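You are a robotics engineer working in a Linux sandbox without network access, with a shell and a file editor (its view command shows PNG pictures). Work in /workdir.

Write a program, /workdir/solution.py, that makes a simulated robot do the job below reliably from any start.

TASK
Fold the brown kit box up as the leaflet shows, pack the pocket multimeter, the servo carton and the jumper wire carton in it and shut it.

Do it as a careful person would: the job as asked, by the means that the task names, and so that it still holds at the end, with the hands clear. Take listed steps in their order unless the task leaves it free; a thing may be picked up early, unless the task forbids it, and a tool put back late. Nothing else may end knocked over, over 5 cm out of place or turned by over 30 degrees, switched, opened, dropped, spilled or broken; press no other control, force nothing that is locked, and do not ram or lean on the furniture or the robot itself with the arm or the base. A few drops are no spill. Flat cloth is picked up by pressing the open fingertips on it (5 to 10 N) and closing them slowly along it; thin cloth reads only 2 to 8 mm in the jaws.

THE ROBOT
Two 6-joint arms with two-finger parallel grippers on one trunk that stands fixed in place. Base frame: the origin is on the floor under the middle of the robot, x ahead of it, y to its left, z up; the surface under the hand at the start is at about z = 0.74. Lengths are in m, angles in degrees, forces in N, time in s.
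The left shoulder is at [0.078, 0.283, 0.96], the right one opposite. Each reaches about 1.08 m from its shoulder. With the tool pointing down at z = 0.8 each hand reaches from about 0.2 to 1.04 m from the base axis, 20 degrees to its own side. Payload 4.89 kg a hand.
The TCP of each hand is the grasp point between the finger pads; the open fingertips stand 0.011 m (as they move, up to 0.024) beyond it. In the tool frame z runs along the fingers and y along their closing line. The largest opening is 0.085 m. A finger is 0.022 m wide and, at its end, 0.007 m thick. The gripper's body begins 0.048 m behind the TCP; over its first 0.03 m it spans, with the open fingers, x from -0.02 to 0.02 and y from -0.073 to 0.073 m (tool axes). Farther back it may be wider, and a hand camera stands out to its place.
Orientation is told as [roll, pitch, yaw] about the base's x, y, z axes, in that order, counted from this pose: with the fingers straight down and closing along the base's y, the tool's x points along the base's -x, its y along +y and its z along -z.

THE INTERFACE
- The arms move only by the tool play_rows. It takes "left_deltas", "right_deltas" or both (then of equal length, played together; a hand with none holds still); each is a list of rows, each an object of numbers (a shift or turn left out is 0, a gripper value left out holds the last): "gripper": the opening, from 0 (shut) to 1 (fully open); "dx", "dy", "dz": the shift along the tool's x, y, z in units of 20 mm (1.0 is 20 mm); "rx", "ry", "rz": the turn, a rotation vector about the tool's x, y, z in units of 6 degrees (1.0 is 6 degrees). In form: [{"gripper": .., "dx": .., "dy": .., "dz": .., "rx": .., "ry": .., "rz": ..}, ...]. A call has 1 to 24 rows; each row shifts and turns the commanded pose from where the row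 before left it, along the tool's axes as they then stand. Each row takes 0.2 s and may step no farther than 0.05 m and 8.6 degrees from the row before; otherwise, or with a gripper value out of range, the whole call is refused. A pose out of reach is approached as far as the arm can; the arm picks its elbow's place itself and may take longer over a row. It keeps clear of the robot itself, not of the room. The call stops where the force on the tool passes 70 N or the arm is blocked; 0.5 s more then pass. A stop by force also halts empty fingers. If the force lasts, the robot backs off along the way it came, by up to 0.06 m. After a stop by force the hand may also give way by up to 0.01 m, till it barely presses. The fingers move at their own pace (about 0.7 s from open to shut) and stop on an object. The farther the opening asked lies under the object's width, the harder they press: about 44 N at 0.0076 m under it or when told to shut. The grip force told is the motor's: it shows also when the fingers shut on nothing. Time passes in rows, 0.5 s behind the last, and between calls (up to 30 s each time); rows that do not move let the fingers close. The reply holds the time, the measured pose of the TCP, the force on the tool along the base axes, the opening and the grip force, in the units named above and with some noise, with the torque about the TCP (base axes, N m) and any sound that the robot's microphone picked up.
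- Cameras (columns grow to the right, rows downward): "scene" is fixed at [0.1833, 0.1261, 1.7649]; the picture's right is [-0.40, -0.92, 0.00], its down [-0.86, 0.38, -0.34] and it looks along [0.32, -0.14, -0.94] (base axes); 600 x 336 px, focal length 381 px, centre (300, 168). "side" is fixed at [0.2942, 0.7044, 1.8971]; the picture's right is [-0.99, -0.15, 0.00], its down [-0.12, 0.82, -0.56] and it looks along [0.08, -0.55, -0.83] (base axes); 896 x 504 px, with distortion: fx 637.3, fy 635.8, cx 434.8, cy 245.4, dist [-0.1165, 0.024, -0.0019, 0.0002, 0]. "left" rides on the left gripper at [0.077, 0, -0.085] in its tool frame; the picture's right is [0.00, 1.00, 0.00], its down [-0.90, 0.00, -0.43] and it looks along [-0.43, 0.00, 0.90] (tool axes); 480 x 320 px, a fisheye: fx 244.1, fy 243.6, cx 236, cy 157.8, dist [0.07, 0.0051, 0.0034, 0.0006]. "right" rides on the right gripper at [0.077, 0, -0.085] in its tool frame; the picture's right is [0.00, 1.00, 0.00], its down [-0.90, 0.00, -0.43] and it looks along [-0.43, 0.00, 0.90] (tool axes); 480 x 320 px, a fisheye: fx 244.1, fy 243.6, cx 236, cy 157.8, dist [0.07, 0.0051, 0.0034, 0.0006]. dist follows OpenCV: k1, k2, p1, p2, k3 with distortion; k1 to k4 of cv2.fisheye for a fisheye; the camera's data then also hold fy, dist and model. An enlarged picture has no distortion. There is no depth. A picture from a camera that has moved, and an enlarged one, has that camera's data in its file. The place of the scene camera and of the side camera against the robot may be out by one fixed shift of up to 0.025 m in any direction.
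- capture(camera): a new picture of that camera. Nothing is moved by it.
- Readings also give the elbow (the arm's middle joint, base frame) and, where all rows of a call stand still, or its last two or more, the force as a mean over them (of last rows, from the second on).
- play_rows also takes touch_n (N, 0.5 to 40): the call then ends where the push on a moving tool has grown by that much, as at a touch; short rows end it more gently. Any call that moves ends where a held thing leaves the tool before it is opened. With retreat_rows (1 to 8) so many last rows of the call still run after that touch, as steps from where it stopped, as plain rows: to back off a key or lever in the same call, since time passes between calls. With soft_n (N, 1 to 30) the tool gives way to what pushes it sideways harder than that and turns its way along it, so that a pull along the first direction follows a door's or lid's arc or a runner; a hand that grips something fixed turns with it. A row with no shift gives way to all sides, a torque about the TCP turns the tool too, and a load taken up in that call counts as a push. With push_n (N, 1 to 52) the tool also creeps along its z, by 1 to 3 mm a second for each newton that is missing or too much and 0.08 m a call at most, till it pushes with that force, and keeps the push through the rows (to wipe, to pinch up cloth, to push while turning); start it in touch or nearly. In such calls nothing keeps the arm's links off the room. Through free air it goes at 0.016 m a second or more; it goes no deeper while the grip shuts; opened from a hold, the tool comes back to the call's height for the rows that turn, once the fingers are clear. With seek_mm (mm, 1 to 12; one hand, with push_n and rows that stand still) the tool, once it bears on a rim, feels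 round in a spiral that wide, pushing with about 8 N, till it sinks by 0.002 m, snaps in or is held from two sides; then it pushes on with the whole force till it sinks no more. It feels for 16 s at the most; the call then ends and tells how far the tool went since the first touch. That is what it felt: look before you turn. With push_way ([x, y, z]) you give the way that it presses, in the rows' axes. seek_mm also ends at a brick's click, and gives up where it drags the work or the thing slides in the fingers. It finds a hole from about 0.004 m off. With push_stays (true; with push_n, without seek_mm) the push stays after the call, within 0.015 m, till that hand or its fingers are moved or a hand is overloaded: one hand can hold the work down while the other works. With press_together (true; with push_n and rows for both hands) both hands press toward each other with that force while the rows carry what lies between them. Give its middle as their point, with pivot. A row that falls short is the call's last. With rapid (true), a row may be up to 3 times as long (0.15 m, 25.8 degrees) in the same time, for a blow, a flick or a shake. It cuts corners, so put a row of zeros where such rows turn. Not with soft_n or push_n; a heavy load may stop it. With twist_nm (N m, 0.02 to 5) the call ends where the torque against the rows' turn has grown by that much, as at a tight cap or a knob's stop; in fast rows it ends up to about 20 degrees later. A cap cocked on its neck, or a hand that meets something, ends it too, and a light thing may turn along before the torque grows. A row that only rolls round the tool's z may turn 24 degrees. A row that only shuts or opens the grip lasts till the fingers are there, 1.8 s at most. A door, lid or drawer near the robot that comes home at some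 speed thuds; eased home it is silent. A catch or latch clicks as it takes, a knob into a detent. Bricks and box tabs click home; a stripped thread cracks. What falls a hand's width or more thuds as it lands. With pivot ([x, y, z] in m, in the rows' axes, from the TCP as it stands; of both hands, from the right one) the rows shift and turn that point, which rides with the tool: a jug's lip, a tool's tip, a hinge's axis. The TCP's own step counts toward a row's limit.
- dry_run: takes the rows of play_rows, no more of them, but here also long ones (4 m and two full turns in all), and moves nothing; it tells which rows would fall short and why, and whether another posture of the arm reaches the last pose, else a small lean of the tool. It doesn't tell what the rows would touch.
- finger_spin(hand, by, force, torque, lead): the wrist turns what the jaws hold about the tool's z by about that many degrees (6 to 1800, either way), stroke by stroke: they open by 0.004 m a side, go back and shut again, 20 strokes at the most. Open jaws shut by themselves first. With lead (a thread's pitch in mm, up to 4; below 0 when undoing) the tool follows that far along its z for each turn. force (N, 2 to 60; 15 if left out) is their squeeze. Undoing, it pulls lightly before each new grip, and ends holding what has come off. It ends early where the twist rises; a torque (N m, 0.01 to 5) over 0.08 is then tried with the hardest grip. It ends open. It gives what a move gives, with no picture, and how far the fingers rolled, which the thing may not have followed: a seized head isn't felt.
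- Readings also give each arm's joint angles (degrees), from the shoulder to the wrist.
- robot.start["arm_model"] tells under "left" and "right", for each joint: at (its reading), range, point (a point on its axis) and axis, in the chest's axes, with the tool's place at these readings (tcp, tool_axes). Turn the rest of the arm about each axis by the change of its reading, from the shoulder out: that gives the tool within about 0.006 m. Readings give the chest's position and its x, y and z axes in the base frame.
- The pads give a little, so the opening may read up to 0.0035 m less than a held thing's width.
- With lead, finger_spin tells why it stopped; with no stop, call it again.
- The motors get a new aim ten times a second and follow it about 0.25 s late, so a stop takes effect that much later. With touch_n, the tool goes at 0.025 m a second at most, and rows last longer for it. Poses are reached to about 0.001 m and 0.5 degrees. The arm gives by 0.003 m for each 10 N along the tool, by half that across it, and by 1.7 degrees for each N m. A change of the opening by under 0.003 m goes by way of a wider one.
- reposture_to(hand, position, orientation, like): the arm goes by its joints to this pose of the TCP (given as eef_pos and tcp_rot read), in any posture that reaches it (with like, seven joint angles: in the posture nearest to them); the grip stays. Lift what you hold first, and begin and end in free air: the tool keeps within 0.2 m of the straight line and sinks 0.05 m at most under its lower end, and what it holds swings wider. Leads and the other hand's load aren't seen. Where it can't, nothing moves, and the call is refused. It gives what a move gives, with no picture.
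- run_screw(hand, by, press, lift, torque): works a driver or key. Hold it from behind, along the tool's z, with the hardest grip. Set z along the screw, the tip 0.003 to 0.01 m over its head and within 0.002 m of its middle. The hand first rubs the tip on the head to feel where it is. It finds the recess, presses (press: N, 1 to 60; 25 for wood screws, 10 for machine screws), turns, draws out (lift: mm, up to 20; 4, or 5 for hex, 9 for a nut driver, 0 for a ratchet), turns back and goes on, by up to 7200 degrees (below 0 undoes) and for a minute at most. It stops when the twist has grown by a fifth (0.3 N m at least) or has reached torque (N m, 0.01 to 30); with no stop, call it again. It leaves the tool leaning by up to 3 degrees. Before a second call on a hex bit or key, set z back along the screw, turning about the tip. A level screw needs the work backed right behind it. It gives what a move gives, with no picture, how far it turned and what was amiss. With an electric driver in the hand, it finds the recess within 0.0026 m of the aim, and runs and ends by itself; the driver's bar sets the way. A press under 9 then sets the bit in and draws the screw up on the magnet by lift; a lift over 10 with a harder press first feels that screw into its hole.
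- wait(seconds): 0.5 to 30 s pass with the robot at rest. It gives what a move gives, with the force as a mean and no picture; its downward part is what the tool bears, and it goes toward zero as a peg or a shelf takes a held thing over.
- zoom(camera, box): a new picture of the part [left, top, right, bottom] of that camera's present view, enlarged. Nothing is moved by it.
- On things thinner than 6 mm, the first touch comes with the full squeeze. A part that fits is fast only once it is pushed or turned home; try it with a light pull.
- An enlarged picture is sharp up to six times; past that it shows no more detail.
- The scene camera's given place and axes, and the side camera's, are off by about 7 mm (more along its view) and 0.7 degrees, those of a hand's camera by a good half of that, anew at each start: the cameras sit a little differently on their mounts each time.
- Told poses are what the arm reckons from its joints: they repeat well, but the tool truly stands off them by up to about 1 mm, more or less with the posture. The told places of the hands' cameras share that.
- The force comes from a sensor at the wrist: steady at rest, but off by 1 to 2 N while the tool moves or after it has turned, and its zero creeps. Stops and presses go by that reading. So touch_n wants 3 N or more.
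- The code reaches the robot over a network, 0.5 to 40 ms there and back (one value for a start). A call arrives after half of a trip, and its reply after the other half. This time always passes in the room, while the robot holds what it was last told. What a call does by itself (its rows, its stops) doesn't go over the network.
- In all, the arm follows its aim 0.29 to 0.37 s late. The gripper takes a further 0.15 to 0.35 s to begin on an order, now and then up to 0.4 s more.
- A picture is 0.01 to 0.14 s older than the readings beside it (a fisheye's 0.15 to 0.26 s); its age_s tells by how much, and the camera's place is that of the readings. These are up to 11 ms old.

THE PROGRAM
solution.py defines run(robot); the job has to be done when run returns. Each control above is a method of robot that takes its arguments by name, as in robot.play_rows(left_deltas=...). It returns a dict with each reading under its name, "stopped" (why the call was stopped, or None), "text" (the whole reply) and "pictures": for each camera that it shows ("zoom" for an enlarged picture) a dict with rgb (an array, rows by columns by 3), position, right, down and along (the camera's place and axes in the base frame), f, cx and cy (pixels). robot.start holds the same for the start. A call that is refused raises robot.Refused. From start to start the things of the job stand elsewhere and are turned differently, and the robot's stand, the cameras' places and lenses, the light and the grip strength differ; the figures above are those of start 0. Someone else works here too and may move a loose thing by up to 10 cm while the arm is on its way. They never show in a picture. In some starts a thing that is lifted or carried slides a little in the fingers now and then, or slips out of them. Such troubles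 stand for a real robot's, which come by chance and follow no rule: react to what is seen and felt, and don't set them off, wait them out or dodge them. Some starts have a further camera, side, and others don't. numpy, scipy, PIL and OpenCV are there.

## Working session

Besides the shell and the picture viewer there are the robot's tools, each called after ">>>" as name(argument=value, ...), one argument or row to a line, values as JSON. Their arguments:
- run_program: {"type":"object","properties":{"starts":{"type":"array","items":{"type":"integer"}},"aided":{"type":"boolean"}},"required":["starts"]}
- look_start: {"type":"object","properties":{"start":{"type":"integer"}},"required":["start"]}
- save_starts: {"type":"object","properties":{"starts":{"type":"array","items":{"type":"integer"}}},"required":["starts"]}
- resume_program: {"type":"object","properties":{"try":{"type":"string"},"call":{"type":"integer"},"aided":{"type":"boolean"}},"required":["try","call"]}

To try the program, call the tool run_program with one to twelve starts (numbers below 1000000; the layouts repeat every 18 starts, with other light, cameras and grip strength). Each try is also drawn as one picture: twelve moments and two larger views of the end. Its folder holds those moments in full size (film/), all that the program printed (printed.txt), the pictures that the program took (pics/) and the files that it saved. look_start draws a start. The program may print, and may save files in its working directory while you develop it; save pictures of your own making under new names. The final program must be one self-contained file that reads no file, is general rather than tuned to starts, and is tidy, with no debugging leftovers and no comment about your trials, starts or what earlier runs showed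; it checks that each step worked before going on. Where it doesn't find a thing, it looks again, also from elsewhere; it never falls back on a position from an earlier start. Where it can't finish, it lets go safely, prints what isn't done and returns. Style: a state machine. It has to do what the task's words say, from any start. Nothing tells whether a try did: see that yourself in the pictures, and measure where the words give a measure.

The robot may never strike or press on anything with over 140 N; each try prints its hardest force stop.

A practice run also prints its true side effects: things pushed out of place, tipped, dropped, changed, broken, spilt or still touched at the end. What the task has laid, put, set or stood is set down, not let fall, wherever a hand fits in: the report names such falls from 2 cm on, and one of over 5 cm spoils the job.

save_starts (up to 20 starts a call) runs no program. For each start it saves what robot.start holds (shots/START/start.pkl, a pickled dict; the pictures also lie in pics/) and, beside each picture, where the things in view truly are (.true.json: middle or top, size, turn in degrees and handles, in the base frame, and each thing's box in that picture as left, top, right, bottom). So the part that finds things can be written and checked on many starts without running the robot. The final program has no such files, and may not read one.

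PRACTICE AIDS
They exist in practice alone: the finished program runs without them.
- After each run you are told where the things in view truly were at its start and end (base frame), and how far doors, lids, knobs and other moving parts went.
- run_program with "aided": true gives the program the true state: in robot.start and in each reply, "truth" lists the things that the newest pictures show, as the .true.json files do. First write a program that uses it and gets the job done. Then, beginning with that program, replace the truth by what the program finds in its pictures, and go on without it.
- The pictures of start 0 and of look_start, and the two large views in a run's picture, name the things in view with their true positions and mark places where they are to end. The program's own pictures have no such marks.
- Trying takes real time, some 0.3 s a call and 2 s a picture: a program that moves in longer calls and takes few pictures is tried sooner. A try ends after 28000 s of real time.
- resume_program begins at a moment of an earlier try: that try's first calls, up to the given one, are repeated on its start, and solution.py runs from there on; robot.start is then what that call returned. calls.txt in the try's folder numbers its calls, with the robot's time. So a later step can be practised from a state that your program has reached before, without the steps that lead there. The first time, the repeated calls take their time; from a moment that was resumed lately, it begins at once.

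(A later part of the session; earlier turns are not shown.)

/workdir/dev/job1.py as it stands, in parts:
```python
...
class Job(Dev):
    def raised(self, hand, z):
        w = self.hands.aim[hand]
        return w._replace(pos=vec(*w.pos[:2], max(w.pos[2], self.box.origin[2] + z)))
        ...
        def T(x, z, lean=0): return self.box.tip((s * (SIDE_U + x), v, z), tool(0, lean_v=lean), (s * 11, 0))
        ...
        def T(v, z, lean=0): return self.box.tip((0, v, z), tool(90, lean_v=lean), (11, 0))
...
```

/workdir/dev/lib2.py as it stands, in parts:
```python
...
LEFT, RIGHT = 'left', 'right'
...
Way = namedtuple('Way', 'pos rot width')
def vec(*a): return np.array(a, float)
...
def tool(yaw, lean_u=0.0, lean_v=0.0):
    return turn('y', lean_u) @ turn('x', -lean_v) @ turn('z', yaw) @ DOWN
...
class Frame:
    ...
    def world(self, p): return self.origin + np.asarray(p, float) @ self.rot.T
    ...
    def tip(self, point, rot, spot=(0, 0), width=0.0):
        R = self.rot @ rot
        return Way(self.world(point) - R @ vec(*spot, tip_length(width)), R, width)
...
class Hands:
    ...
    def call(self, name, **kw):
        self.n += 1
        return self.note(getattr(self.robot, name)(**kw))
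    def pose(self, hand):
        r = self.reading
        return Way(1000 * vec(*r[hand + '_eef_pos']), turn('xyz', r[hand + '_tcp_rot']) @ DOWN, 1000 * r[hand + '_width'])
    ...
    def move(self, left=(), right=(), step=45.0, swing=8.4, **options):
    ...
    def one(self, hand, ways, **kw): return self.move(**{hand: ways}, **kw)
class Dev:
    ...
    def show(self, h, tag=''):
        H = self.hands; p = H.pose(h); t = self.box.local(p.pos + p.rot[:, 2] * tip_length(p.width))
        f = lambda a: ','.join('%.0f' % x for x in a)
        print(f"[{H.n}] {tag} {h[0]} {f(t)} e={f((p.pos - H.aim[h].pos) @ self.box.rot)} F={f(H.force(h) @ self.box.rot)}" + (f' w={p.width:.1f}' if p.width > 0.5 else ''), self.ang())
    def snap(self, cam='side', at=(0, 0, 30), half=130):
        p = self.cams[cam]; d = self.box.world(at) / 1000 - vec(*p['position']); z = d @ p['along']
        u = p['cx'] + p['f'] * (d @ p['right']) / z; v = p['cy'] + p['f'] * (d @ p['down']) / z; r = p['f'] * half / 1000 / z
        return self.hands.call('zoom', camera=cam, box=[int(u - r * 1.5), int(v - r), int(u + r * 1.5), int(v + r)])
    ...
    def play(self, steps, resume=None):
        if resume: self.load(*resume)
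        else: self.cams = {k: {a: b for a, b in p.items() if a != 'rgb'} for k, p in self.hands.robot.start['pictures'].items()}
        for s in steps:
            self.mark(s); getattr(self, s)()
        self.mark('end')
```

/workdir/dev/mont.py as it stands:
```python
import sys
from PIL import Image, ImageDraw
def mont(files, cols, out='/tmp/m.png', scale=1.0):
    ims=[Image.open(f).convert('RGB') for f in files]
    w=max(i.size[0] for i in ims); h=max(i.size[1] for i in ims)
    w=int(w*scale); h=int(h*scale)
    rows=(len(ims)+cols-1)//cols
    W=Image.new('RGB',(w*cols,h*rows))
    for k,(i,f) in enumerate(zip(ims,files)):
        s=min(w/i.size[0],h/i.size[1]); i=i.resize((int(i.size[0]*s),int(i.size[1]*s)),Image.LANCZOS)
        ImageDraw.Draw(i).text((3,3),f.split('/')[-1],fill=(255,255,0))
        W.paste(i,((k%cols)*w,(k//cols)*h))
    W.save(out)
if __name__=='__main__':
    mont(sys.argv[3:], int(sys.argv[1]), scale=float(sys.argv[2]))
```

```bash
cd /workdir/dev; cat lib2.py; echo ------; cat job1.py; echo ------; cat r.py; cat mk.sh
```

```text
import numpy as np, cv2, pickle, json, time, glob
from collections import namedtuple
from scipy.spatial.transform import Rotation as Rot
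np.set_printoptions(precision=1, suppress=True, linewidth=200)
LEFT, RIGHT = 'left', 'right'
DOWN = np.diag([-1.0, 1.0, -1.0])
Way = namedtuple('Way', 'pos rot width')
def vec(*a): return np.array(a, float)
def sind(a): return np.sin(np.radians(a))
def cosd(a): return np.cos(np.radians(a))
def turn(axis, deg): return Rot.from_euler(axis, deg, degrees=True).as_matrix()
def tool(yaw, lean_u=0.0, lean_v=0.0):
    return turn('y', lean_u) @ turn('x', -lean_v) @ turn('z', yaw) @ DOWN
def tip_length(width):
    return 23.5 + 57.15 * (np.sqrt(1 - (width / 114.3 - 0.1115) ** 2) - 0.9938)
class Frame:
    def __init__(self, x, y, z, yaw):
        self.origin, self.yaw, self.rot = vec(x, y, z), yaw, turn('z', yaw)
    def world(self, p): return self.origin + np.asarray(p, float) @ self.rot.T
    def local(self, p): return (np.asarray(p, float) - self.origin) @ self.rot
    def tip(self, point, rot, spot=(0, 0), width=0.0):
        R = self.rot @ rot
        return Way(self.world(point) - R @ vec(*spot, tip_length(width)), R, width)
import sys, types
_m = sys.modules['devmod'] = types.ModuleType('devmod')
for _c in (Way, Frame): _c.__module__ = 'devmod'; setattr(_m, _c.__name__, _c)
class Hands:
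    def __init__(self, robot):
        self.robot, self.reading, self.truth, self.n, self.sounds = robot, None, {}, 0, []
        self.note(robot.start)
        if self.reading: self.aim = {h: self.pose(h) for h in (LEFT, RIGHT)}
    def note(self, reply):
        if 'left_eef_pos' in reply: self.reading = {k: v for k, v in reply.items() if k not in ('pictures', 'truth')}
        for t in reply.get('truth', []) or []: self.truth[t['name']] = t
        extra = [l for l in reply['text'].split('\n') if l and not l.startswith(('left_', 'right_', 'left joints', 'right joints', 'chest', 'time_s', 'stops so far'))]
        if extra and self.n and 'pictures' in reply and not reply['pictures']: print('   NOTE', self.n, extra)
        return reply
    def call(self, name, **kw):
        self.n += 1
        return self.note(getattr(self.robot, name)(**kw))
    def pose(self, hand):
        r = self.reading
        return Way(1000 * vec(*r[hand + '_eef_pos']), turn('xyz', r[hand + '_tcp_rot']) @ DOWN, 1000 * r[hand + '_width'])
    def force(self, hand): return vec(*self.reading[hand + '_wrist_force'])
    def sample(self, hand, ways, step, swing):
        last, out = self.aim[hand], []
        for way in ways:
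            spin = Rot.from_matrix(last.rot.T @ way.rot).as_rotvec()
            n = max(1, int(np.ceil(max(np.linalg.norm(way.pos - last.pos) / step, np.degrees(np.linalg.norm(spin)) / swing))))
            for k in range(1, n + 1):
                out.append(Way(last.pos + (way.pos - last.pos) * k / n, last.rot @ Rot.from_rotvec(spin * k / n).as_matrix(), way.width))
            last = way
        return out
    def rows(self, hand, ways):
        last, out = self.aim[hand], []
        for way in ways:
            shift = last.rot.T @ (way.pos - last.pos) / 20
            spin = np.degrees(Rot.from_matrix(last.rot.T @ way.rot).as_rotvec()) / 6
            row = {k: float(v) for k, v in zip(('dx', 'dy', 'dz', 'rx', 'ry', 'rz'), (*shift, *spin))}
            if abs(way.width - last.width) >= 3.2:
                row['gripper'] = float(np.clip(way.width / 85, 0, 1))
            else:
                way = way._replace(width=last.width)
            out.append(row); last = way
        return out, last
    def move(self, left=(), right=(), step=45.0, swing=8.4, **options):
        plan = {h: self.sample(h, w, step, swing) for h, w in ((LEFT, left), (RIGHT, right)) if len(w)}
        n = max(map(len, plan.values()))
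        plan = {h: w + [w[-1]] * (n - len(w)) for h, w in plan.items()}
        for i in range(0, n, 24):
            batch = {h: self.rows(h, w[i:i + 24]) for h, w in plan.items()}
            reply = self.call('play_rows', **{h + '_deltas': b[0] for h, b in batch.items()}, **options)
            for h, b in batch.items(): self.aim[h] = b[1]
            if reply['stopped']:
                print('STOP', self.n, list(plan), reply['stopped'])
                for h in (LEFT, RIGHT): self.aim[h] = self.pose(h)._replace(width=self.aim[h].width)
                return False
            for h in plan:
                off = np.linalg.norm(self.pose(h).pos - self.aim[h].pos)
                if off > 3 + 0.5 * np.linalg.norm(self.force(h)): print('DESYNC', self.n, h, round(off, 1), self.force(h))
        return True
    def one(self, hand, ways, **kw): return self.move(**{hand: ways}, **kw)
class Dev:
    def __init__(self, robot):
        self.hands = Hands(robot)
    def truebox(self):
        b = self.hands.truth['brown kit box']
        return Frame(1000 * b['centre'][0], 1000 * b['centre'][1], 740, (b['yaw']) % 360 - 180)
    def ang(self):
        T = self.hands.truth
        d = {n[14:].replace('left ', 'L').replace('right ', 'R').replace(' ', '').replace('front', 'f').replace('back', 'b'): round(t['now']) for n, t in T.items() if 'now' in t and abs(t['now']) > 1.5 and n.startswith('brown')}
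        b = T.get('brown kit box')
        if b: d['box'] = '%.0f,%.0f,%.0f,y%.0f,t%.0f' % (*self.box.local(1000 * vec(*b['centre'])), (b['yaw'] - self.box.yaw) % 360 - 180, b['tilt'])
        old, self.shown = getattr(self, 'shown', {}), d
        return ' '.join(f'{k}={v}' for k, v in d.items() if old.get(k) != v) + ''.join(f' {k}=0' for k in old if k not in d)
    def now(self, name): return self.hands.truth['brown kit box ' + name]['now']
    def show(self, h, tag=''):
        H = self.hands; p = H.pose(h); t = self.box.local(p.pos + p.rot[:, 2] * tip_length(p.width))
        f = lambda a: ','.join('%.0f' % x for x in a)
        print(f"[{H.n}] {tag} {h[0]} {f(t)} e={f((p.pos - H.aim[h].pos) @ self.box.rot)} F={f(H.force(h) @ self.box.rot)}" + (f' w={p.width:.1f}' if p.width > 0.5 else ''), self.ang())
    def snap(self, cam='side', at=(0, 0, 30), half=130):
        p = self.cams[cam]; d = self.box.world(at) / 1000 - vec(*p['position']); z = d @ p['along']
        u = p['cx'] + p['f'] * (d @ p['right']) / z; v = p['cy'] + p['f'] * (d @ p['down']) / z; r = p['f'] * half / 1000 / z
        return self.hands.call('zoom', camera=cam, box=[int(u - r * 1.5), int(v - r), int(u + r * 1.5), int(v + r)])
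    def mark(self, name):
        H = self.hands
        with open('states.pkl', 'ab') as f:
            pickle.dump((H.n, name, {k: v for k, v in self.__dict__.items() if k != 'hands'}, {k: v for k, v in H.__dict__.items() if k != 'robot'}), f)
        print(f'== {name} call={H.n} t={H.reading["time_s"]}')
    def load(self, run, name):
        with open(glob.glob(f'/workdir/runs/{run:03d}_*/states.pkl')[0], 'rb') as f:
            while True:
                n, k, a, b = pickle.load(f)
                if k == name: self.__dict__.update(a); self.hands.__dict__.update(b); self.hands.note(self.hands.robot.start); return
    def play(self, steps, resume=None):
        if resume: self.load(*resume)
        else: self.cams = {k: {a: b for a, b in p.items() if a != 'rgb'} for k, p in self.hands.robot.start['pictures'].items()}
        for s in steps:
            self.mark(s); getattr(self, s)()
        self.mark('end')
------
CARD = 3.0
SIDE_U, EAR_V, WALL = 101.5, 78.0, 48.0
class Job(Dev):
    def raised(self, hand, z):
        w = self.hands.aim[hand]
        return w._replace(pos=vec(*w.pos[:2], max(w.pos[2], self.box.origin[2] + z)))
    def hold(self, hand, u, v, over=80):
        s = 1 if hand == LEFT else -1
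        R = tool(-90 * s, lean_v=35 * s); at = lambda z: self.box.tip((u, v, z), R, (11, 0))
        self.hands.one(hand, [self.raised(hand, over), at(over), at(12)])
        self.hands.one(hand, [self.box.tip((u - 1.5, v, -10), R, (11, 0))], step=5); self.show(hand, 'hold')
    def place(self):
        H = self.hands; self.box = b = self.truebox()
        goal = Frame(*self.goal, 740, 0)
        def grip(f, s, z): return f.tip((0, 165 if s > 0 else -190, z), tool(-90 * s, lean_v=-10 if s < 0 else 10), (11, 0))
        H.move([self.raised(LEFT, 300)._replace(width=0)], [self.raised(RIGHT, 330)._replace(width=0)])
        H.move([grip(b, 1, 300), grip(b, 1, 15)], [grip(b, -1, 300), grip(b, -1, 15)])
        H.move([grip(b, 1, -2)], [grip(b, -1, -2)], step=4)
        fs = [Frame(*(b.origin + (goal.origin - b.origin) * k), b.yaw * (1 - k)) for k in np.linspace(0, 1, 10)[1:]]
        H.move([grip(f, 1, -2) for f in fs], [grip(f, -1, -2) for f in fs]); self.box = goal; self.show(LEFT); self.show(RIGHT)
        H.move([grip(goal, 1, 10), grip(goal, 1, 120)], [grip(goal, -1, 10), grip(goal, -1, 120)])
        H.call('capture', camera='scene'); self.box = self.truebox()
    def side(self, s):
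        H = self.hands; v = 20
        def T(x, z, lean=0): return self.box.tip((s * (SIDE_U + x), v, z), tool(0, lean_v=lean), (s * 11, 0))
        H.move([self.raised(LEFT, 110), T(54, 90), T(54, 6)])
        H.move([T(54, 0.3), T(42, 0.3)], step=3)
        H.move([T(42 * cosd(a), 42 * sind(a) + 0.3) for a in range(5, 46, 5)]); self.show(LEFT, 'pried')
        def arc(a):
            lean = np.interp(a, [50, 90], [0, 12])
            if a <= 90:
                r = WALL - np.interp(a, [30, 60], [4, 1.5])
                return T(r * cosd(a) + 1.5 * sind(a), 1.5 + r * sind(a) - 8, lean)
            return T(39 * cosd(a) + 1.5 * sind(a), 1.5 + 39 * sind(a) - 1.5 * cosd(a), lean)
        H.move([T(45, 32), T(55, 25), T(55, 8)], step=12)
        H.move([arc(a) for a in (20, 20, 27, 34, 41, 48, 55, 62, 70, 80, 90, 100, 110, 120, 130, 140, 147, 154, 160)], step=7)
        H.call('wait', seconds=10); self.show(LEFT, 'over')
        H.move([arc(a) for a in (140, 125, 110, 95)] + [T(15, 45, 12), T(15, 90, 12)], step=15); self.show(LEFT, 'done')
    def sides(self):
        self.hold(RIGHT, 0, -10); self.hands.call('capture', camera=RIGHT)
        self.side(-1); self.hands.move([self.box.tip((0, 70, 100), tool(0, lean_v=8))]); self.side(1)
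    def ear(self, s, e, top=170):
        H = self.hands; lean = 4
        def arc(a, z=12, gap=0):
            d = vec(-s * sind(a), e * cosd(a)); n = vec(-s * cosd(a), -e * sind(a))
            c = vec(s * SIDE_U, e * EAR_V) + 38 * d - n * (1.5 + gap + 11 * abs(n[0]) + 11 * abs(n[1]))
            return self.box.tip((*c, z), tool(0, lean_v=lean))
        H.move([self.raised(LEFT, 90), arc(-40, 70, 8), arc(-40, 12, 8)])
        H.move([arc(a) for a in np.linspace(-40, top, 16)], step=12); self.show(LEFT, 'ear')
        H.move([arc(a) for a in np.linspace(top, 70, 6)] + [arc(60, 12, 5), arc(60, 70, 5)], step=20); self.show(LEFT, 'done')
    def front_ears(self):
        self.hold(RIGHT, 0, -50, 30); self.hands.call('capture', camera=RIGHT)
        self.ear(1, 1); self.ear(-1, 1)
    def back_ears(self):
        self.hold(RIGHT, 0, -175, 40); self.hands.call('capture', camera=RIGHT)
        self.ear(-1, -1); self.hands.move([self.box.tip((0, -50, 90), tool(0, lean_v=8))]); self.ear(1, -1)
    def front(self):
        H = self.hands
        def T(v, z, lean=0): return self.box.tip((0, v, z), tool(90, lean_v=lean), (11, 0))
        H.move([self.raised(LEFT, 110), T(188, 110)])
        self.hold(RIGHT, 0, -40, 90); H.call('capture', camera=LEFT); self.box = self.truebox()
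        H.move([T(188, 6)])
        H.move([T(188, 0.3), T(174.5, 0.3)], step=3)
        H.move([T(132 + 42.5 * cosd(a), 0.3 + 42.5 * sind(a)) for a in np.linspace(4, 42, 9)], step=10); self.show(LEFT, 'pried')
        H.move([T(175, 30), T(188, 25), T(188, 2.5, 5)], step=12); self.show(LEFT, 'off')
        def arc(a):
            lean = np.interp(a, [5, 25], [5, 35]); r = np.interp(a, [5, 25, 60, 90], [95, 96, 97, 97]); d = np.interp(a, [5, 25], [6, 10])
            return T(81.5 + r * cosd(a) + 1.5 * sind(a) - d * sind(lean), r * sind(a) - d * cosd(lean), lean)
        for a0, a1 in ((5, 25), (25, 60), (60, 90)):
            H.move([arc(a) for a in np.linspace(a0, a1, 7)], step=10); self.show(LEFT, f'up {a1}')
        def inner(b):
            r = 36; v, z = 81.5 - 6.6 * sind(b / 2), 49.7 + 6.6 * cosd(b / 2)
            return T(v - r * sind(b) + 1.5 * cosd(b), z + r * cosd(b) + 1.5 * sind(b), np.interp(b, [30, 100], [35, 5]))
        for b0, b1 in ((0, 30), (30, 55), (55, 80), (80, 105)):
            H.move([inner(b) for b in np.linspace(b0, b1, 4)], step=10); self.show(LEFT, f'bend {b1}')
        H.call('wait', seconds=6); self.show(LEFT, 'held')
        H.move([inner(b) for b in (90, 70, 50, 30)] + [T(110, 110, 35)], step=15); self.show(LEFT, 'released')
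    def roll(self):
        H = self.hands
        def T(v, z, lean, w=85): return self.box.tip((0, v, z), tool(0, lean_v=lean), (0, w / 2), w)
        H.move([T(135, 100, 45), T(130, 40, 48), T(112, 27, 48)]); self.show(LEFT, 'near')
        H.move([T(95, 31, 48), T(80, 32, 48)], step=6); self.show(LEFT, 'stop')
        press = H.aim[RIGHT]
        for z, lean, w in ((32, 46, 50), (31, 26, 41), (27, 8, 36), (18, 0, 36), (9, 0, 33), (9, 0, 28), (9, 4, 23), (9, 8, 18), (9, 8, 13), (9, 5, 8), (9, 0, 3)):
            way = T(80.5 + max(0, 20 - w) / 4 + max(0, 28 - z) / 12, z, lean, w)
            for k in range(3):
                if H.move([way, way], [press], step=7, swing=5): break
            self.show(LEFT, f'roll {w} grip {H.reading["left_gripper_force"]}')
            if H.pose(LEFT).width > w + 10: break
        w = H.aim[LEFT]; H.move([w._replace(width=70)] * 5); H.move([self.raised(LEFT, 150)]); H.call('capture', camera=LEFT); self.show(LEFT, 'released')
------
STEPS = ['roll']
def run(robot):
    j = Job(robot); j.play(STEPS, (21, 'roll'))
#!/bin/bash
cd /workdir/dev; cat "$@" > ../solution.py; python3 -m py_compile ../solution.py
```

```bash
cd /workdir; ls; ls runs; ls runs/024_start0; cat runs/024_start0/printed.txt | tail -50; cat dev/fake.py
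```

```text
__pycache__
dev
pics
runs
shots
solution.py
start0
002_start0
003_start0
004_start0
005_start0
006_start0
007_start0
008_start0
009_start0
010_start0
011_start0
012_start0
013_start0
014_start0
015_start0
016_start0
017_start0
018_start0
019_start0
020_start0
021_start0
022_start0
023_start0
024_start0
calls.txt
film
film.png
pics
printed.txt
solution.py
states.pkl
== roll call=60 t=153.7
[61] near l 1,85,58 e=1,1,-1 F=-1,2,-1 w=85.0 
[62] stop l 2,54,64 e=2,2,-0 F=-2,5,1 w=85.0 Lside=89 Lfear=89 fwall=86 Rfear=89 Rside=89
[63] roll 50 grip 0.0 l 1,65,50 e=1,2,-0 F=-2,3,-0 w=50.3 innerwall=10 walltop=58 fwall=88
[64] roll 41 grip 0.7 l 1,64,41 e=1,2,1 F=1,1,1 w=40.6 Lfear=90 innerwall=13 walltop=80 fwall=90 Rfear=90
[65] roll 36 grip 0.5 l 1,64,32 e=1,1,0 F=0,1,2 w=51.5 Lside=90 innerwall=16 walltop=95 Rside=90
[68] released l 1,65,134 e=1,1,-0 F=0,1,-1 w=71.0 Lfear=87 innerwall=9 walltop=55 fwall=52 Rfear=87
== end call=68 t=168.6
"""Kinematic stand-in: runs solution.py's motions and reports reach, joint limits and clearances per step."""
import sys, os, pickle, runpy, io, contextlib, numpy as np
sys.path.insert(0, '/workdir/dev')
import arm
from arm import *
class Fake:
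    class Refused(Exception): pass
    def __init__(s, n):
        st = pickle.load(open(f'/workdir/shots/{n}/start.pkl', 'rb')); s.lay = layouts()[n]
        s.cmd = {h: (np.array(st[h + '_eef_pos']), rpy(*st[h + '_tcp_rot'])) for h in (L, Rt)}
        s.q = {h: np.array(st[h + '_joint angles'])[IDX] for h in (L, Rt)}; s.w = {L: 0.085, Rt: 0.085}; s.t = 0; s.stat = {}; s.step = ''; s.n = 0
        s.start = dict(st, truth=list(s.lay.values()))
        lf = s.lay.get('box leaflet'); s.leaf = (lf['centre'][0] - 0.0965, lf['centre'][1]) if lf else (0.69, -0.2)
    def reply(s):
        r = dict(stopped=None, text='', time_s=round(s.t, 1), pictures={})
        for h in (L, Rt):
            p, R = s.cmd[h]
            r.update({h + '_eef_pos': list(p), h + '_tcp_rot': list(Rot.from_matrix(R @ R0).as_euler('xyz', degrees=True)), h + '_wrist_force': [0, 0, 0], h + '_width': s.w[h], h + '_ft_torque': [0, 0, 0], h + '_gripper_force': 0})
        return r
    def low(s, k, v, what):
        d = s.stat.setdefault(s.step, {})
        if k not in d or v < d[k][0]: d[k] = (v, what, s.n)
    def play_rows(s, left_deltas=None, right_deltas=None, **kw):
        s.n += 1; D = {h: d for h, d in ((L, left_deltas), (Rt, right_deltas)) if d}
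        for i in range(len(list(D.values())[0])):
            for h, d in D.items():
                r = d[i]; p, R = s.cmd[h]
                p = p + R @ V(*[r.get(k, 0) for k in ('dx', 'dy', 'dz')]) * 0.02
                R = R @ Rot.from_rotvec(np.radians(V(*[r.get(k, 0) for k in ('rx', 'ry', 'rz')]) * 6)).as_matrix()
                s.cmd[h] = p, R; s.w[h] = r.get('gripper', s.w[h] / 0.085) * 0.085
                q = ik(h, p, R, s.q[h])
                if q is None: s.low('lim', -99, h + ' no ik'); continue
                s.low('jump', -np.abs(q - s.q[h]).max(), h[0] + str(np.abs(q - s.q[h]).argmax()))
                s.q[h] = q; m = limits(h, q); s.low('lim', m.min(), h[0] + str(m.argmin()))
                C = caps(h, q, s.w[h])
                for k, (a, b, rad) in C.items():
                    P = a + np.linspace(0, 1, 6)[:, None] * (b - a)
                    if k not in ('fa', 'fb'): s.low('table', 1000 * (P[:, 2].min() - rad - 0.74), h[0] + k)
                    if k != 'upper':
                        s.low('trunk', 1000 * (np.hypot(np.maximum(P[:, 0] - 0.14, 0), np.maximum(P[:, 2] - 0.80, 0)).min() - rad), h[0] + k)
                    Q = P - V(s.leaf[0], s.leaf[1], 0.74); t = np.clip(Q[:, 0] * 0.454 + Q[:, 2] * 0.891, 0, 0.297)
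                    s.low('leaf', 1000 * (np.sqrt((Q[:, 0] - t * 0.454) ** 2 + (Q[:, 2] - t * 0.891) ** 2 + np.maximum(np.abs(Q[:, 1]) - 0.21, 0) ** 2).min() - rad), h[0] + k)
                for k in ('w2', 'w3', 'cam', 'kn', 'box'):
                    for j in ('upper', 'fore'):
                        if (k, j) != ('w2', 'fore'): s.low('self', 1000 * (segd(*C[k][:2], *C[j][:2]) - C[k][2] - C[j][2]), h[0] + k + '-' + j)
            A, B = caps(L, s.q[L], s.w[L]), caps(Rt, s.q[Rt], s.w[Rt])
            a = np.array([c[0] + np.linspace(0, 1, 12)[:, None] * (c[1] - c[0]) for c in A.values()]); b = np.array([c[0] + np.linspace(0, 1, 12)[:, None] * (c[1] - c[0]) for c in B.values()])
            d = np.linalg.norm(a[:, None, :, None] - b[None, :, None, :], axis=-1).min((2, 3)) - np.array([c[2] for c in A.values()])[:, None] - np.array([c[2] for c in B.values()])
            i_, j_ = np.unravel_index(d.argmin(), d.shape); s.low('gap', 1000 * d.min(), list(A)[i_] + '-' + list(B)[j_])
            s.t += 0.2
        s.t += 0.5
        return s.reply()
    def wait(s, seconds): s.n += 1; s.t += seconds; return s.reply()
    def capture(s, **kw): s.n += 1; return dict(text='', pictures={})
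    zoom = capture
BAD = dict(lim=5, gap=30, table=8, leaf=15, trunk=15, self=25, jump=-25)
def check(n, steps=None, verbose=False):
    os.chdir('/tmp'); G = runpy.run_path('/workdir/solution.py'); f = Fake(n)
    J = G['Job']; b = f.lay['brown kit box']
    ymin = min(t['centre'][1] - np.hypot(*t['size'][:2]) / 2 for k, t in f.lay.items() if k in ('pocket multimeter', 'servo carton', 'jumper wire carton'))
    goal = (1000 * f.leaf[0] - 215, min(1000 * ymin - 215, -130))
    J.mark = lambda self, name: setattr(f, 'step', name)
    J.show = lambda *a, **k: None; J.snap = J.show
    old = J.truebox; J.truebox = lambda self: old(self) if f.n == 0 else G['Frame'](*goal, 740, 0)
    j = J(f); j.goal = goal; j.fake = True
    with contextlib.redirect_stdout(io.StringIO()): j.play(steps or G['STEPS'])
    out = []
    for st, d in f.stat.items():
        bad = [f'{k}={v[0]:.0f}({v[1]}@{v[2]})' for k, v in d.items() if verbose or v[0] < BAD[k]]
        if bad: out.append(f'{st}: ' + ' '.join(bad))
    return f'{n} goal=({goal[0]:.0f},{goal[1]:.0f}) t={f.t:.0f} calls={f.n} ' + ('\n   ' if verbose else ' | ').join([''] + out)
if __name__ == '__main__':
    ns = [int(a) for a in sys.argv[1:] if a.isdigit()]
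    from multiprocessing import Pool
    with Pool(2) as P:
        for r in P.starmap(check, [(n, None, '-v' in sys.argv) for n in ns]): print(r)
```

View /workdir/start0/pics/000_side.png

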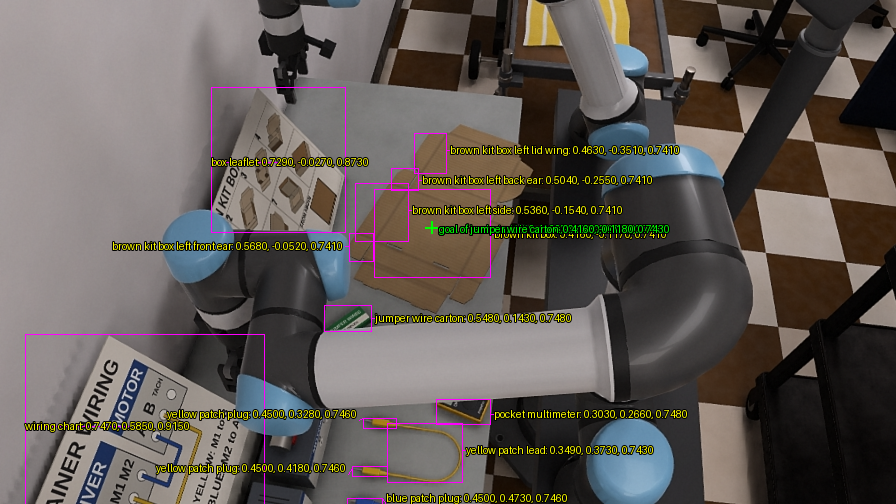

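```bash
cd /workdir; ls runs/004_start0/pics pics runs/024_start0/pics; cat runs/024_start0/calls.txt | tail -12; cat runs/023_start0/printed.txt | tail -30
```

```text
pics:

runs/004_start0/pics:
000_left.json
000_left.png
000_right.json
000_right.png
000_scene.json
000_scene.png
000_side.json
000_side.png
007_zoom.json
007_zoom.png
011_zoom.json
011_zoom.png
014_zoom.json
014_zoom.png
018_zoom.json
018_zoom.png

runs/024_start0/pics:
095_left.json
095_left.png
57 142.7 s play_rows
58 144.2 s play_rows
59 150.8 s wait
60 153.7 s play_rows
61 157.4 s play_rows
62 159.3 s play_rows
63 160.8 s play_rows
64 162.5 s play_rows
65 165.0 s play_rows
66 167.3 s play_rows
67 168.6 s play_rows
68 168.7 s capture
== roll call=60 t=153.7
[61] near l 1,85,58 e=1,1,-1 F=-1,2,-1 w=85.0 
[62] stop l 2,54,64 e=2,2,-0 F=-2,5,1 w=85.0 Lside=89 Lfear=89 fwall=86 Rfear=89 Rside=89
[63] roll 50 grip 0.6 l 1,64,49 e=1,2,-1 F=-0,3,-1 w=50.3 innerwall=11 walltop=64 fwall=82 box=1,-5,1,y0,t0
[64] roll 41 grip 1.1 l 1,63,41 e=1,1,1 F=0,2,2 w=40.6 Lfear=90 innerwall=13 walltop=81 fwall=90 Rfear=90 box=0,-4,1,y0,t0
[65] roll 35 grip 3.6 l 1,62,32 e=1,-0,1 F=-1,-1,3 w=35.9 Lside=90 innerwall=24 walltop=97 fwall=88 Rside=90
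   NOTE 66 ['stopped in row 4 (left hand): the held thing left the tool; the commanded pose is now the measured one']
STOP 66 ['left'] stopped in row 4 (left hand): the held thing left the tool; the commanded pose is now the measured one
[67] roll 29 grip 2.1 l 1,66,29 e=1,0,3 F=1,0,6 w=30.0 innerwall=38 walltop=98
[68] roll 22 grip 6.1 l 1,68,28 e=1,-1,0 F=0,-2,2 w=21.5 innerwall=52 walltop=97 Rbear=86 box=1,-5,1,y0,t0
[69] roll 17 grip 7.0 l 1,73,28 e=1,0,-1 F=-0,-2,-2 w=17.9 innerwall=59 fwall=89 box=0,-2,2,y0,t0
[70] roll 13 grip 19.2 l 1,75,28 e=1,-1,-1 F=-0,-3,-0 w=16.8 innerwall=62 box=0,0,1,y0,t0
[71] roll 9 grip 43.6 l 1,78,28 e=1,-0,-0 F=-1,-2,-2 w=16.8 innerwall=63 walltop=96 box=-0,3,2,y0,t0
[72] roll 3 grip 43.9 l 1,81,29 e=1,-1,1 F=0,-4,2 w=16.4 box=0,6,1,y0,t0
[75] released l 0,84,134 e=-0,0,-0 F=-0,1,-0 w=70.6 Lfear=88 innerwall=35 walltop=57 fwall=51 Rfear=88
== end call=75 t=184.0
```

```bash
cd /workdir/dev; python3 - <<'E'
s=open('job1.py').read()
a=s.index("        for z, lean, w in ((32, 46, 50)")
b=s.index("        w = H.aim[LEFT]; H.move([w._replace(width=70)]")
s=s[:a]+'''        for z, lean, w in ((32, 46, 50), (31, 26, 42), (27, 8, 34), (18, 0, 34), (9, 0, 34), (9, 0, 26), (9, 4, 18), (9, 6, 10), (9, 4, 0)):
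            way = T(80.5 + max(0, 20 - w) / 4 + max(0, 28 - z) / 12, z, lean, w)
            for k in range(3):
                if H.move([way, way, way], [press], step=7, swing=5): break
            self.show(LEFT, f'roll {w} grip {H.reading["left_gripper_force"]}')
            if abs(H.pose(LEFT).width - w) > 4: H.call('wait', seconds=1); self.show(LEFT, f'again {w} grip {H.reading["left_gripper_force"]}')
        self.snap('side', (0, 70, 25), 70)
'''+s[b:]
open('job1.py','w').write(s)
E
./mk.sh lib2.py job1.py r.py
```

```text
(no output)
```

>>> resume_program(
  try="021_start0",
  call=60,
  aided=true,
)

```text
start 0: the program ran to its end; ended at 186 s after 19 calls; force stops 0; side effects: homebox is still touched; picture: runs/025_start0/film.png
truly, at the start (base frame, m): brown kit box middle [0.416, -0.117, 0.741], turned 162.0 degrees; pocket multimeter middle [0.303, 0.266, 0.748], turned -105.0 degrees; brown kit box inside top [0.416, -0.118, 0.743], turned 162.0 degrees; servo carton middle [0.414, 0.177, 0.75], turned 75.0 degrees; jumper wire carton middle [0.548, 0.143, 0.748], turned -132.0 degrees; box leaflet middle [0.729, -0.027, 0.873], turned -87.0 degrees; brown kit box left back ear middle [0.504, -0.255, 0.741], turned to 0.0 degrees (shut 90.0, open 0.0); wiring chart middle [0.747, 0.585, 0.915], turned -90.0 degrees; brown kit box left side middle [0.536, -0.154, 0.741], turned to 0.0 degrees (shut 90.0, open 0.0); yellow patch plug middle [0.45, 0.328, 0.746], turned -90.0 degrees; yellow patch plug middle [0.45, 0.418, 0.746], turned -90.0 degrees; blue patch plug middle [0.45, 0.473, 0.746], turned -90.0 degrees; brown kit box left lid wing middle [0.463, -0.351, 0.741], turned to 0.0 degrees (shut 90.0,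 open 0.0); brown kit box left front ear middle [0.568, -0.052, 0.741], turned to -0.0 degrees (shut 90.0, open 0.0); yellow patch lead middle [0.349, 0.373, 0.743]; blue patch plug middle [0.45, 0.563, 0.746], turned -90.0 degrees
truly, at the end (base frame, m): brown kit box middle [0.422, -0.14, 0.741], turned 174.0 degrees; pocket multimeter middle [0.303, 0.266, 0.748], turned -105.0 degrees; brown kit box inside top [0.422, -0.142, 0.743], turned 174.0 degrees; servo carton middle [0.414, 0.177, 0.75], turned 75.0 degrees; jumper wire carton middle [0.548, 0.143, 0.748], turned -132.0 degrees; brown kit box back wall middle [0.412, -0.245, 0.741], turned to 0.3 degrees (shut 90.0, open 0.0); brown kit box right back ear middle [0.341, -0.212, 0.765], turned to 86.6 degrees (shut 90.0, open 0.0); brown kit box left back ear middle [0.489, -0.226, 0.765], turned to 87.0 degrees (shut 90.0, open 0.0); brown kit box wall top middle [0.43, -0.062, 0.791], turned to 69.5 degrees (shut 90.0, open 0.0); brown kit box right side middle [0.321, -0.13, 0.766], turned to 90.0 degrees (shut 90.0, open 0.0); brown kit box left side middle [0.523, -0.15, 0.766], turned to 90.0 degrees (shut 90.0, open 0.0); brown kit box inner wall middle [0.43, -0.065, 0.768], turned to 109.0 degrees (shut 90.0, open 0.0); brown kit box front wall middle [0.43, -0.059, 0.766], turned to 89.8 degrees (shut 90.0, open 0.0); brown kit box right front ear middle [0.358, -0.055, 0.766], turned to 89.6 degrees (shut 90.0, open 0.0); brown kit box left front ear middle [0.502, -0.069, 0.766], turned to 89.6 degrees (shut 90.0, open 0.0); brown kit box lid middle [0.402, -0.345, 0.742], turned to -0.3 degrees (shut 90.0, open 0.0)
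truly, parts that move: brown kit box left back ear turns from 90 (shut) to 0 (open) degrees: 0 at the start, 0 to 87 on the way, 87 at the end; brown kit box left side turns from 90 (shut) to 0 (open) degrees: 0 at the start, 0 to 90 on the way, 90 at the end; brown kit box left lid wing turns from 90 (shut) to 0 (open) degrees: 0 at the start, 0 to 0 on the way, 0 at the end; brown kit box left front ear turns from 90 (shut) to 0 (open) degrees: -0 at the start, -0 to 90 on the way, 89.6 at the end; brown kit box inner wall turns from 90 (shut) to 0 (open) degrees: 9.4 at the start, 9.3 to 109 on the way, 109 at the end; brown kit box back wall turns from 90 (shut) to 0 (open) degrees: 0.2 at the start, 0.1 to 0.3 on the way, 0.3 at the end; brown kit box right back ear turns from 90 (shut) to 0 (open) degrees: 86.6 at the start, 86.6 to 86.6 on the way, 86.6 at the end; brown kit box wall top turns from 90 (shut) to 0 (open) degrees: 53 at the start, 52.8 to 98 on the way, 69.5 at the end
== roll call=60 t=153.7
[61] near l 1,85,58 e=1,1,-1 F=-1,2,-1 w=85.0 
[62] stop l 2,54,64 e=2,2,-0 F=-2,5,1 w=85.0 Lside=89 Lfear=89 fwall=86 Rfear=89 Rside=89
[63] roll 50 grip 0.8 l 1,65,50 e=1,2,-0 F=-1,3,-0 w=50.3 innerwall=10 walltop=58 fwall=88
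[64] roll 42 grip 1.1 l 2,63,41 e=1,2,1 F=1,1,1 w=42.5 Lfear=90 innerwall=13 walltop=79 fwall=90 Rfear=90
[65] roll 34 grip 2.3 l 2,65,32 e=2,2,3 F=-2,3,7 w=32.4 Lside=90 innerwall=24 walltop=98 Rside=90
   NOTE 66 ['stopped in row 4 (left hand): the held thing left the tool; the commanded pose is now the measured one']
STOP 66 ['left', 'right'] stopped in row 4 (left hand): the held thing left the tool; the commanded pose is now the measured one
[67] roll 34 grip 4.9 l 0,66,18 e=0,1,0 F=-0,3,2 w=35.5 innerwall=41 box=1,1,1,y0,t0
   NOTE 68 ['stopped in row 4 (left hand): the held thing left the tool; the commanded pose is now the measured one']
STOP 68 ['left', 'right'] stopped in row 4 (left hand): the held thing left the tool; the commanded pose is now the measured one
[69] roll 34 grip 3.2 l 1,66,12 e=1,1,3 F=3,2,3 w=35.1 innerwall=47 box=1,0,1,y0,t0
[70] roll 26 grip 4.4 l 1,70,11 e=1,1,2 F=2,4,4 w=26.5 innerwall=58
[71] roll 18 grip 16.4 l 0,73,11 e=-0,-1,1 F=0,-2,1 w=21.5 innerwall=72 walltop=90 fwall=89
[72] roll 10 grip 22.5 l 0,77,12 e=-0,-3,2 F=2,-9,3 w=15.2 innerwall=98 walltop=74 box=1,1,1,y0,t0
[73] again 10 grip 21.7 l -0,77,12 e=-0,-3,2 F=2,-8,3 w=14.8 innerwall=99 walltop=73
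[74] roll 0 grip 43.7 l -0,80,12 e=-0,-7,3 F=3,-23,5 w=11.3 innerwall=107 walltop=70 fwall=90 box=1,3,1,y0,t0
[75] again 0 grip 43.8 l -0,81,12 e=-0,-7,3 F=3,-22,3 w=11.3 innerwall=108
DESYNC 77 left 7.0 [-0.2  0.9 -0.3]
[79] released l -1,88,134 e=-1,1,0 F=-0,1,-0 w=70.6 innerwall=109
== end call=79 t=185.7
```

```bash
cd /workdir; ls runs/025_start0/pics; python3 dev/mont.py 2 1 runs/025_start0/pics/*zoom.png runs/025_start0/pics/*left.png; tail -22 runs/025_start0/calls.txt
```

```text
104_zoom.json
104_zoom.png
107_left.json
107_left.png
58 144.2 s play_rows
59 150.8 s wait
60 153.7 s play_rows
61 157.4 s play_rows
62 159.3 s play_rows
63 161.0 s play_rows
64 162.9 s play_rows
65 164.8 s play_rows
66 166.0 s play_rows
67 168.2 s play_rows
68 169.5 s play_rows
69 170.8 s play_rows
70 172.2 s play_rows
71 174.2 s play_rows
72 176.2 s play_rows
73 177.7 s wait
74 179.0 s play_rows
75 180.6 s wait
76 180.6 s zoom
77 184.4 s play_rows
78 185.7 s play_rows
79 185.7 s capture
```

View /tmp/m.png

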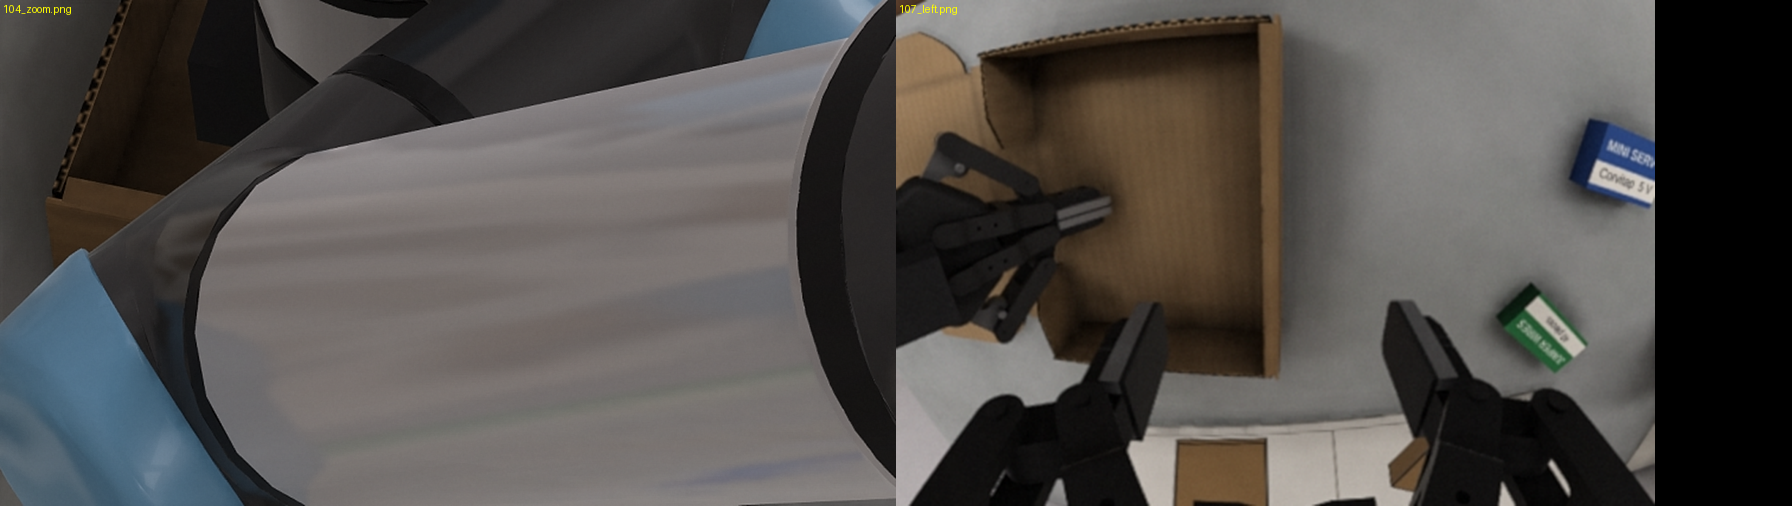

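```bash
cd /workdir/dev; cat >> job1.py <<'E'
    def look(self, hand, at, frm, zoom=40):
        H = self.hands
        d = vec(*at) - vec(*frm); d /= np.linalg.norm(d)
        right = np.cross(d, vec(0, 0, 1)); right /= np.linalg.norm(right); down = np.cross(d, right)
        C = np.array([[0, 1, 0], [-0.902, 0, -0.431], [-0.431, 0, 0.902]]).T
        R = self.box.rot @ np.array([right, down, d]).T @ C.T
        H.one(hand, [Way(self.box.world(frm) - R @ vec(77, 0, -85), R, H.aim[hand].width)])
        H.call('zoom', camera=hand, box=[236 - int(1.5 * zoom), 158 - zoom, 236 + int(1.5 * zoom), 158 + zoom])
    def seat(self):
        H = self.hands
        def T(u, v, z): return self.box.tip((u, v, z), tool(0, lean_v=0), (0, 0), 0)
        H.move([T(0, 74, 130), T(0, 74, 60)])
        for z in (50, 47, 44, 41):
            H.move([T(0, 74, z)] * 2, step=4); self.show(LEFT, f'press {z}'); print({k: v for k, v in H.reading.items() if 'left' not in k and 'right' not in k and 'chest' not in k and k != 'text'})
        H.move([T(0, 74, 130)]); self.show(LEFT, 'off')
        H.move([], [self.raised(RIGHT, 130)])
        H.move([], [Way(self.box.world((0, -250, 250)), self.box.rot @ tool(90), 0)])
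        H.move([self.box.tip((0, 0, 170), tool(-90), (0, 0), 85)])
        self.look(LEFT, (55, 74, 3), (55, -70, 170), 40)
E
cat > r.py <<'E'
STEPS = ['seat']
def run(robot):
    j = Job(robot); j.play(STEPS, (25, 'end'))
E
./mk.sh lib2.py job1.py r.py
```

```text
(no output)
```

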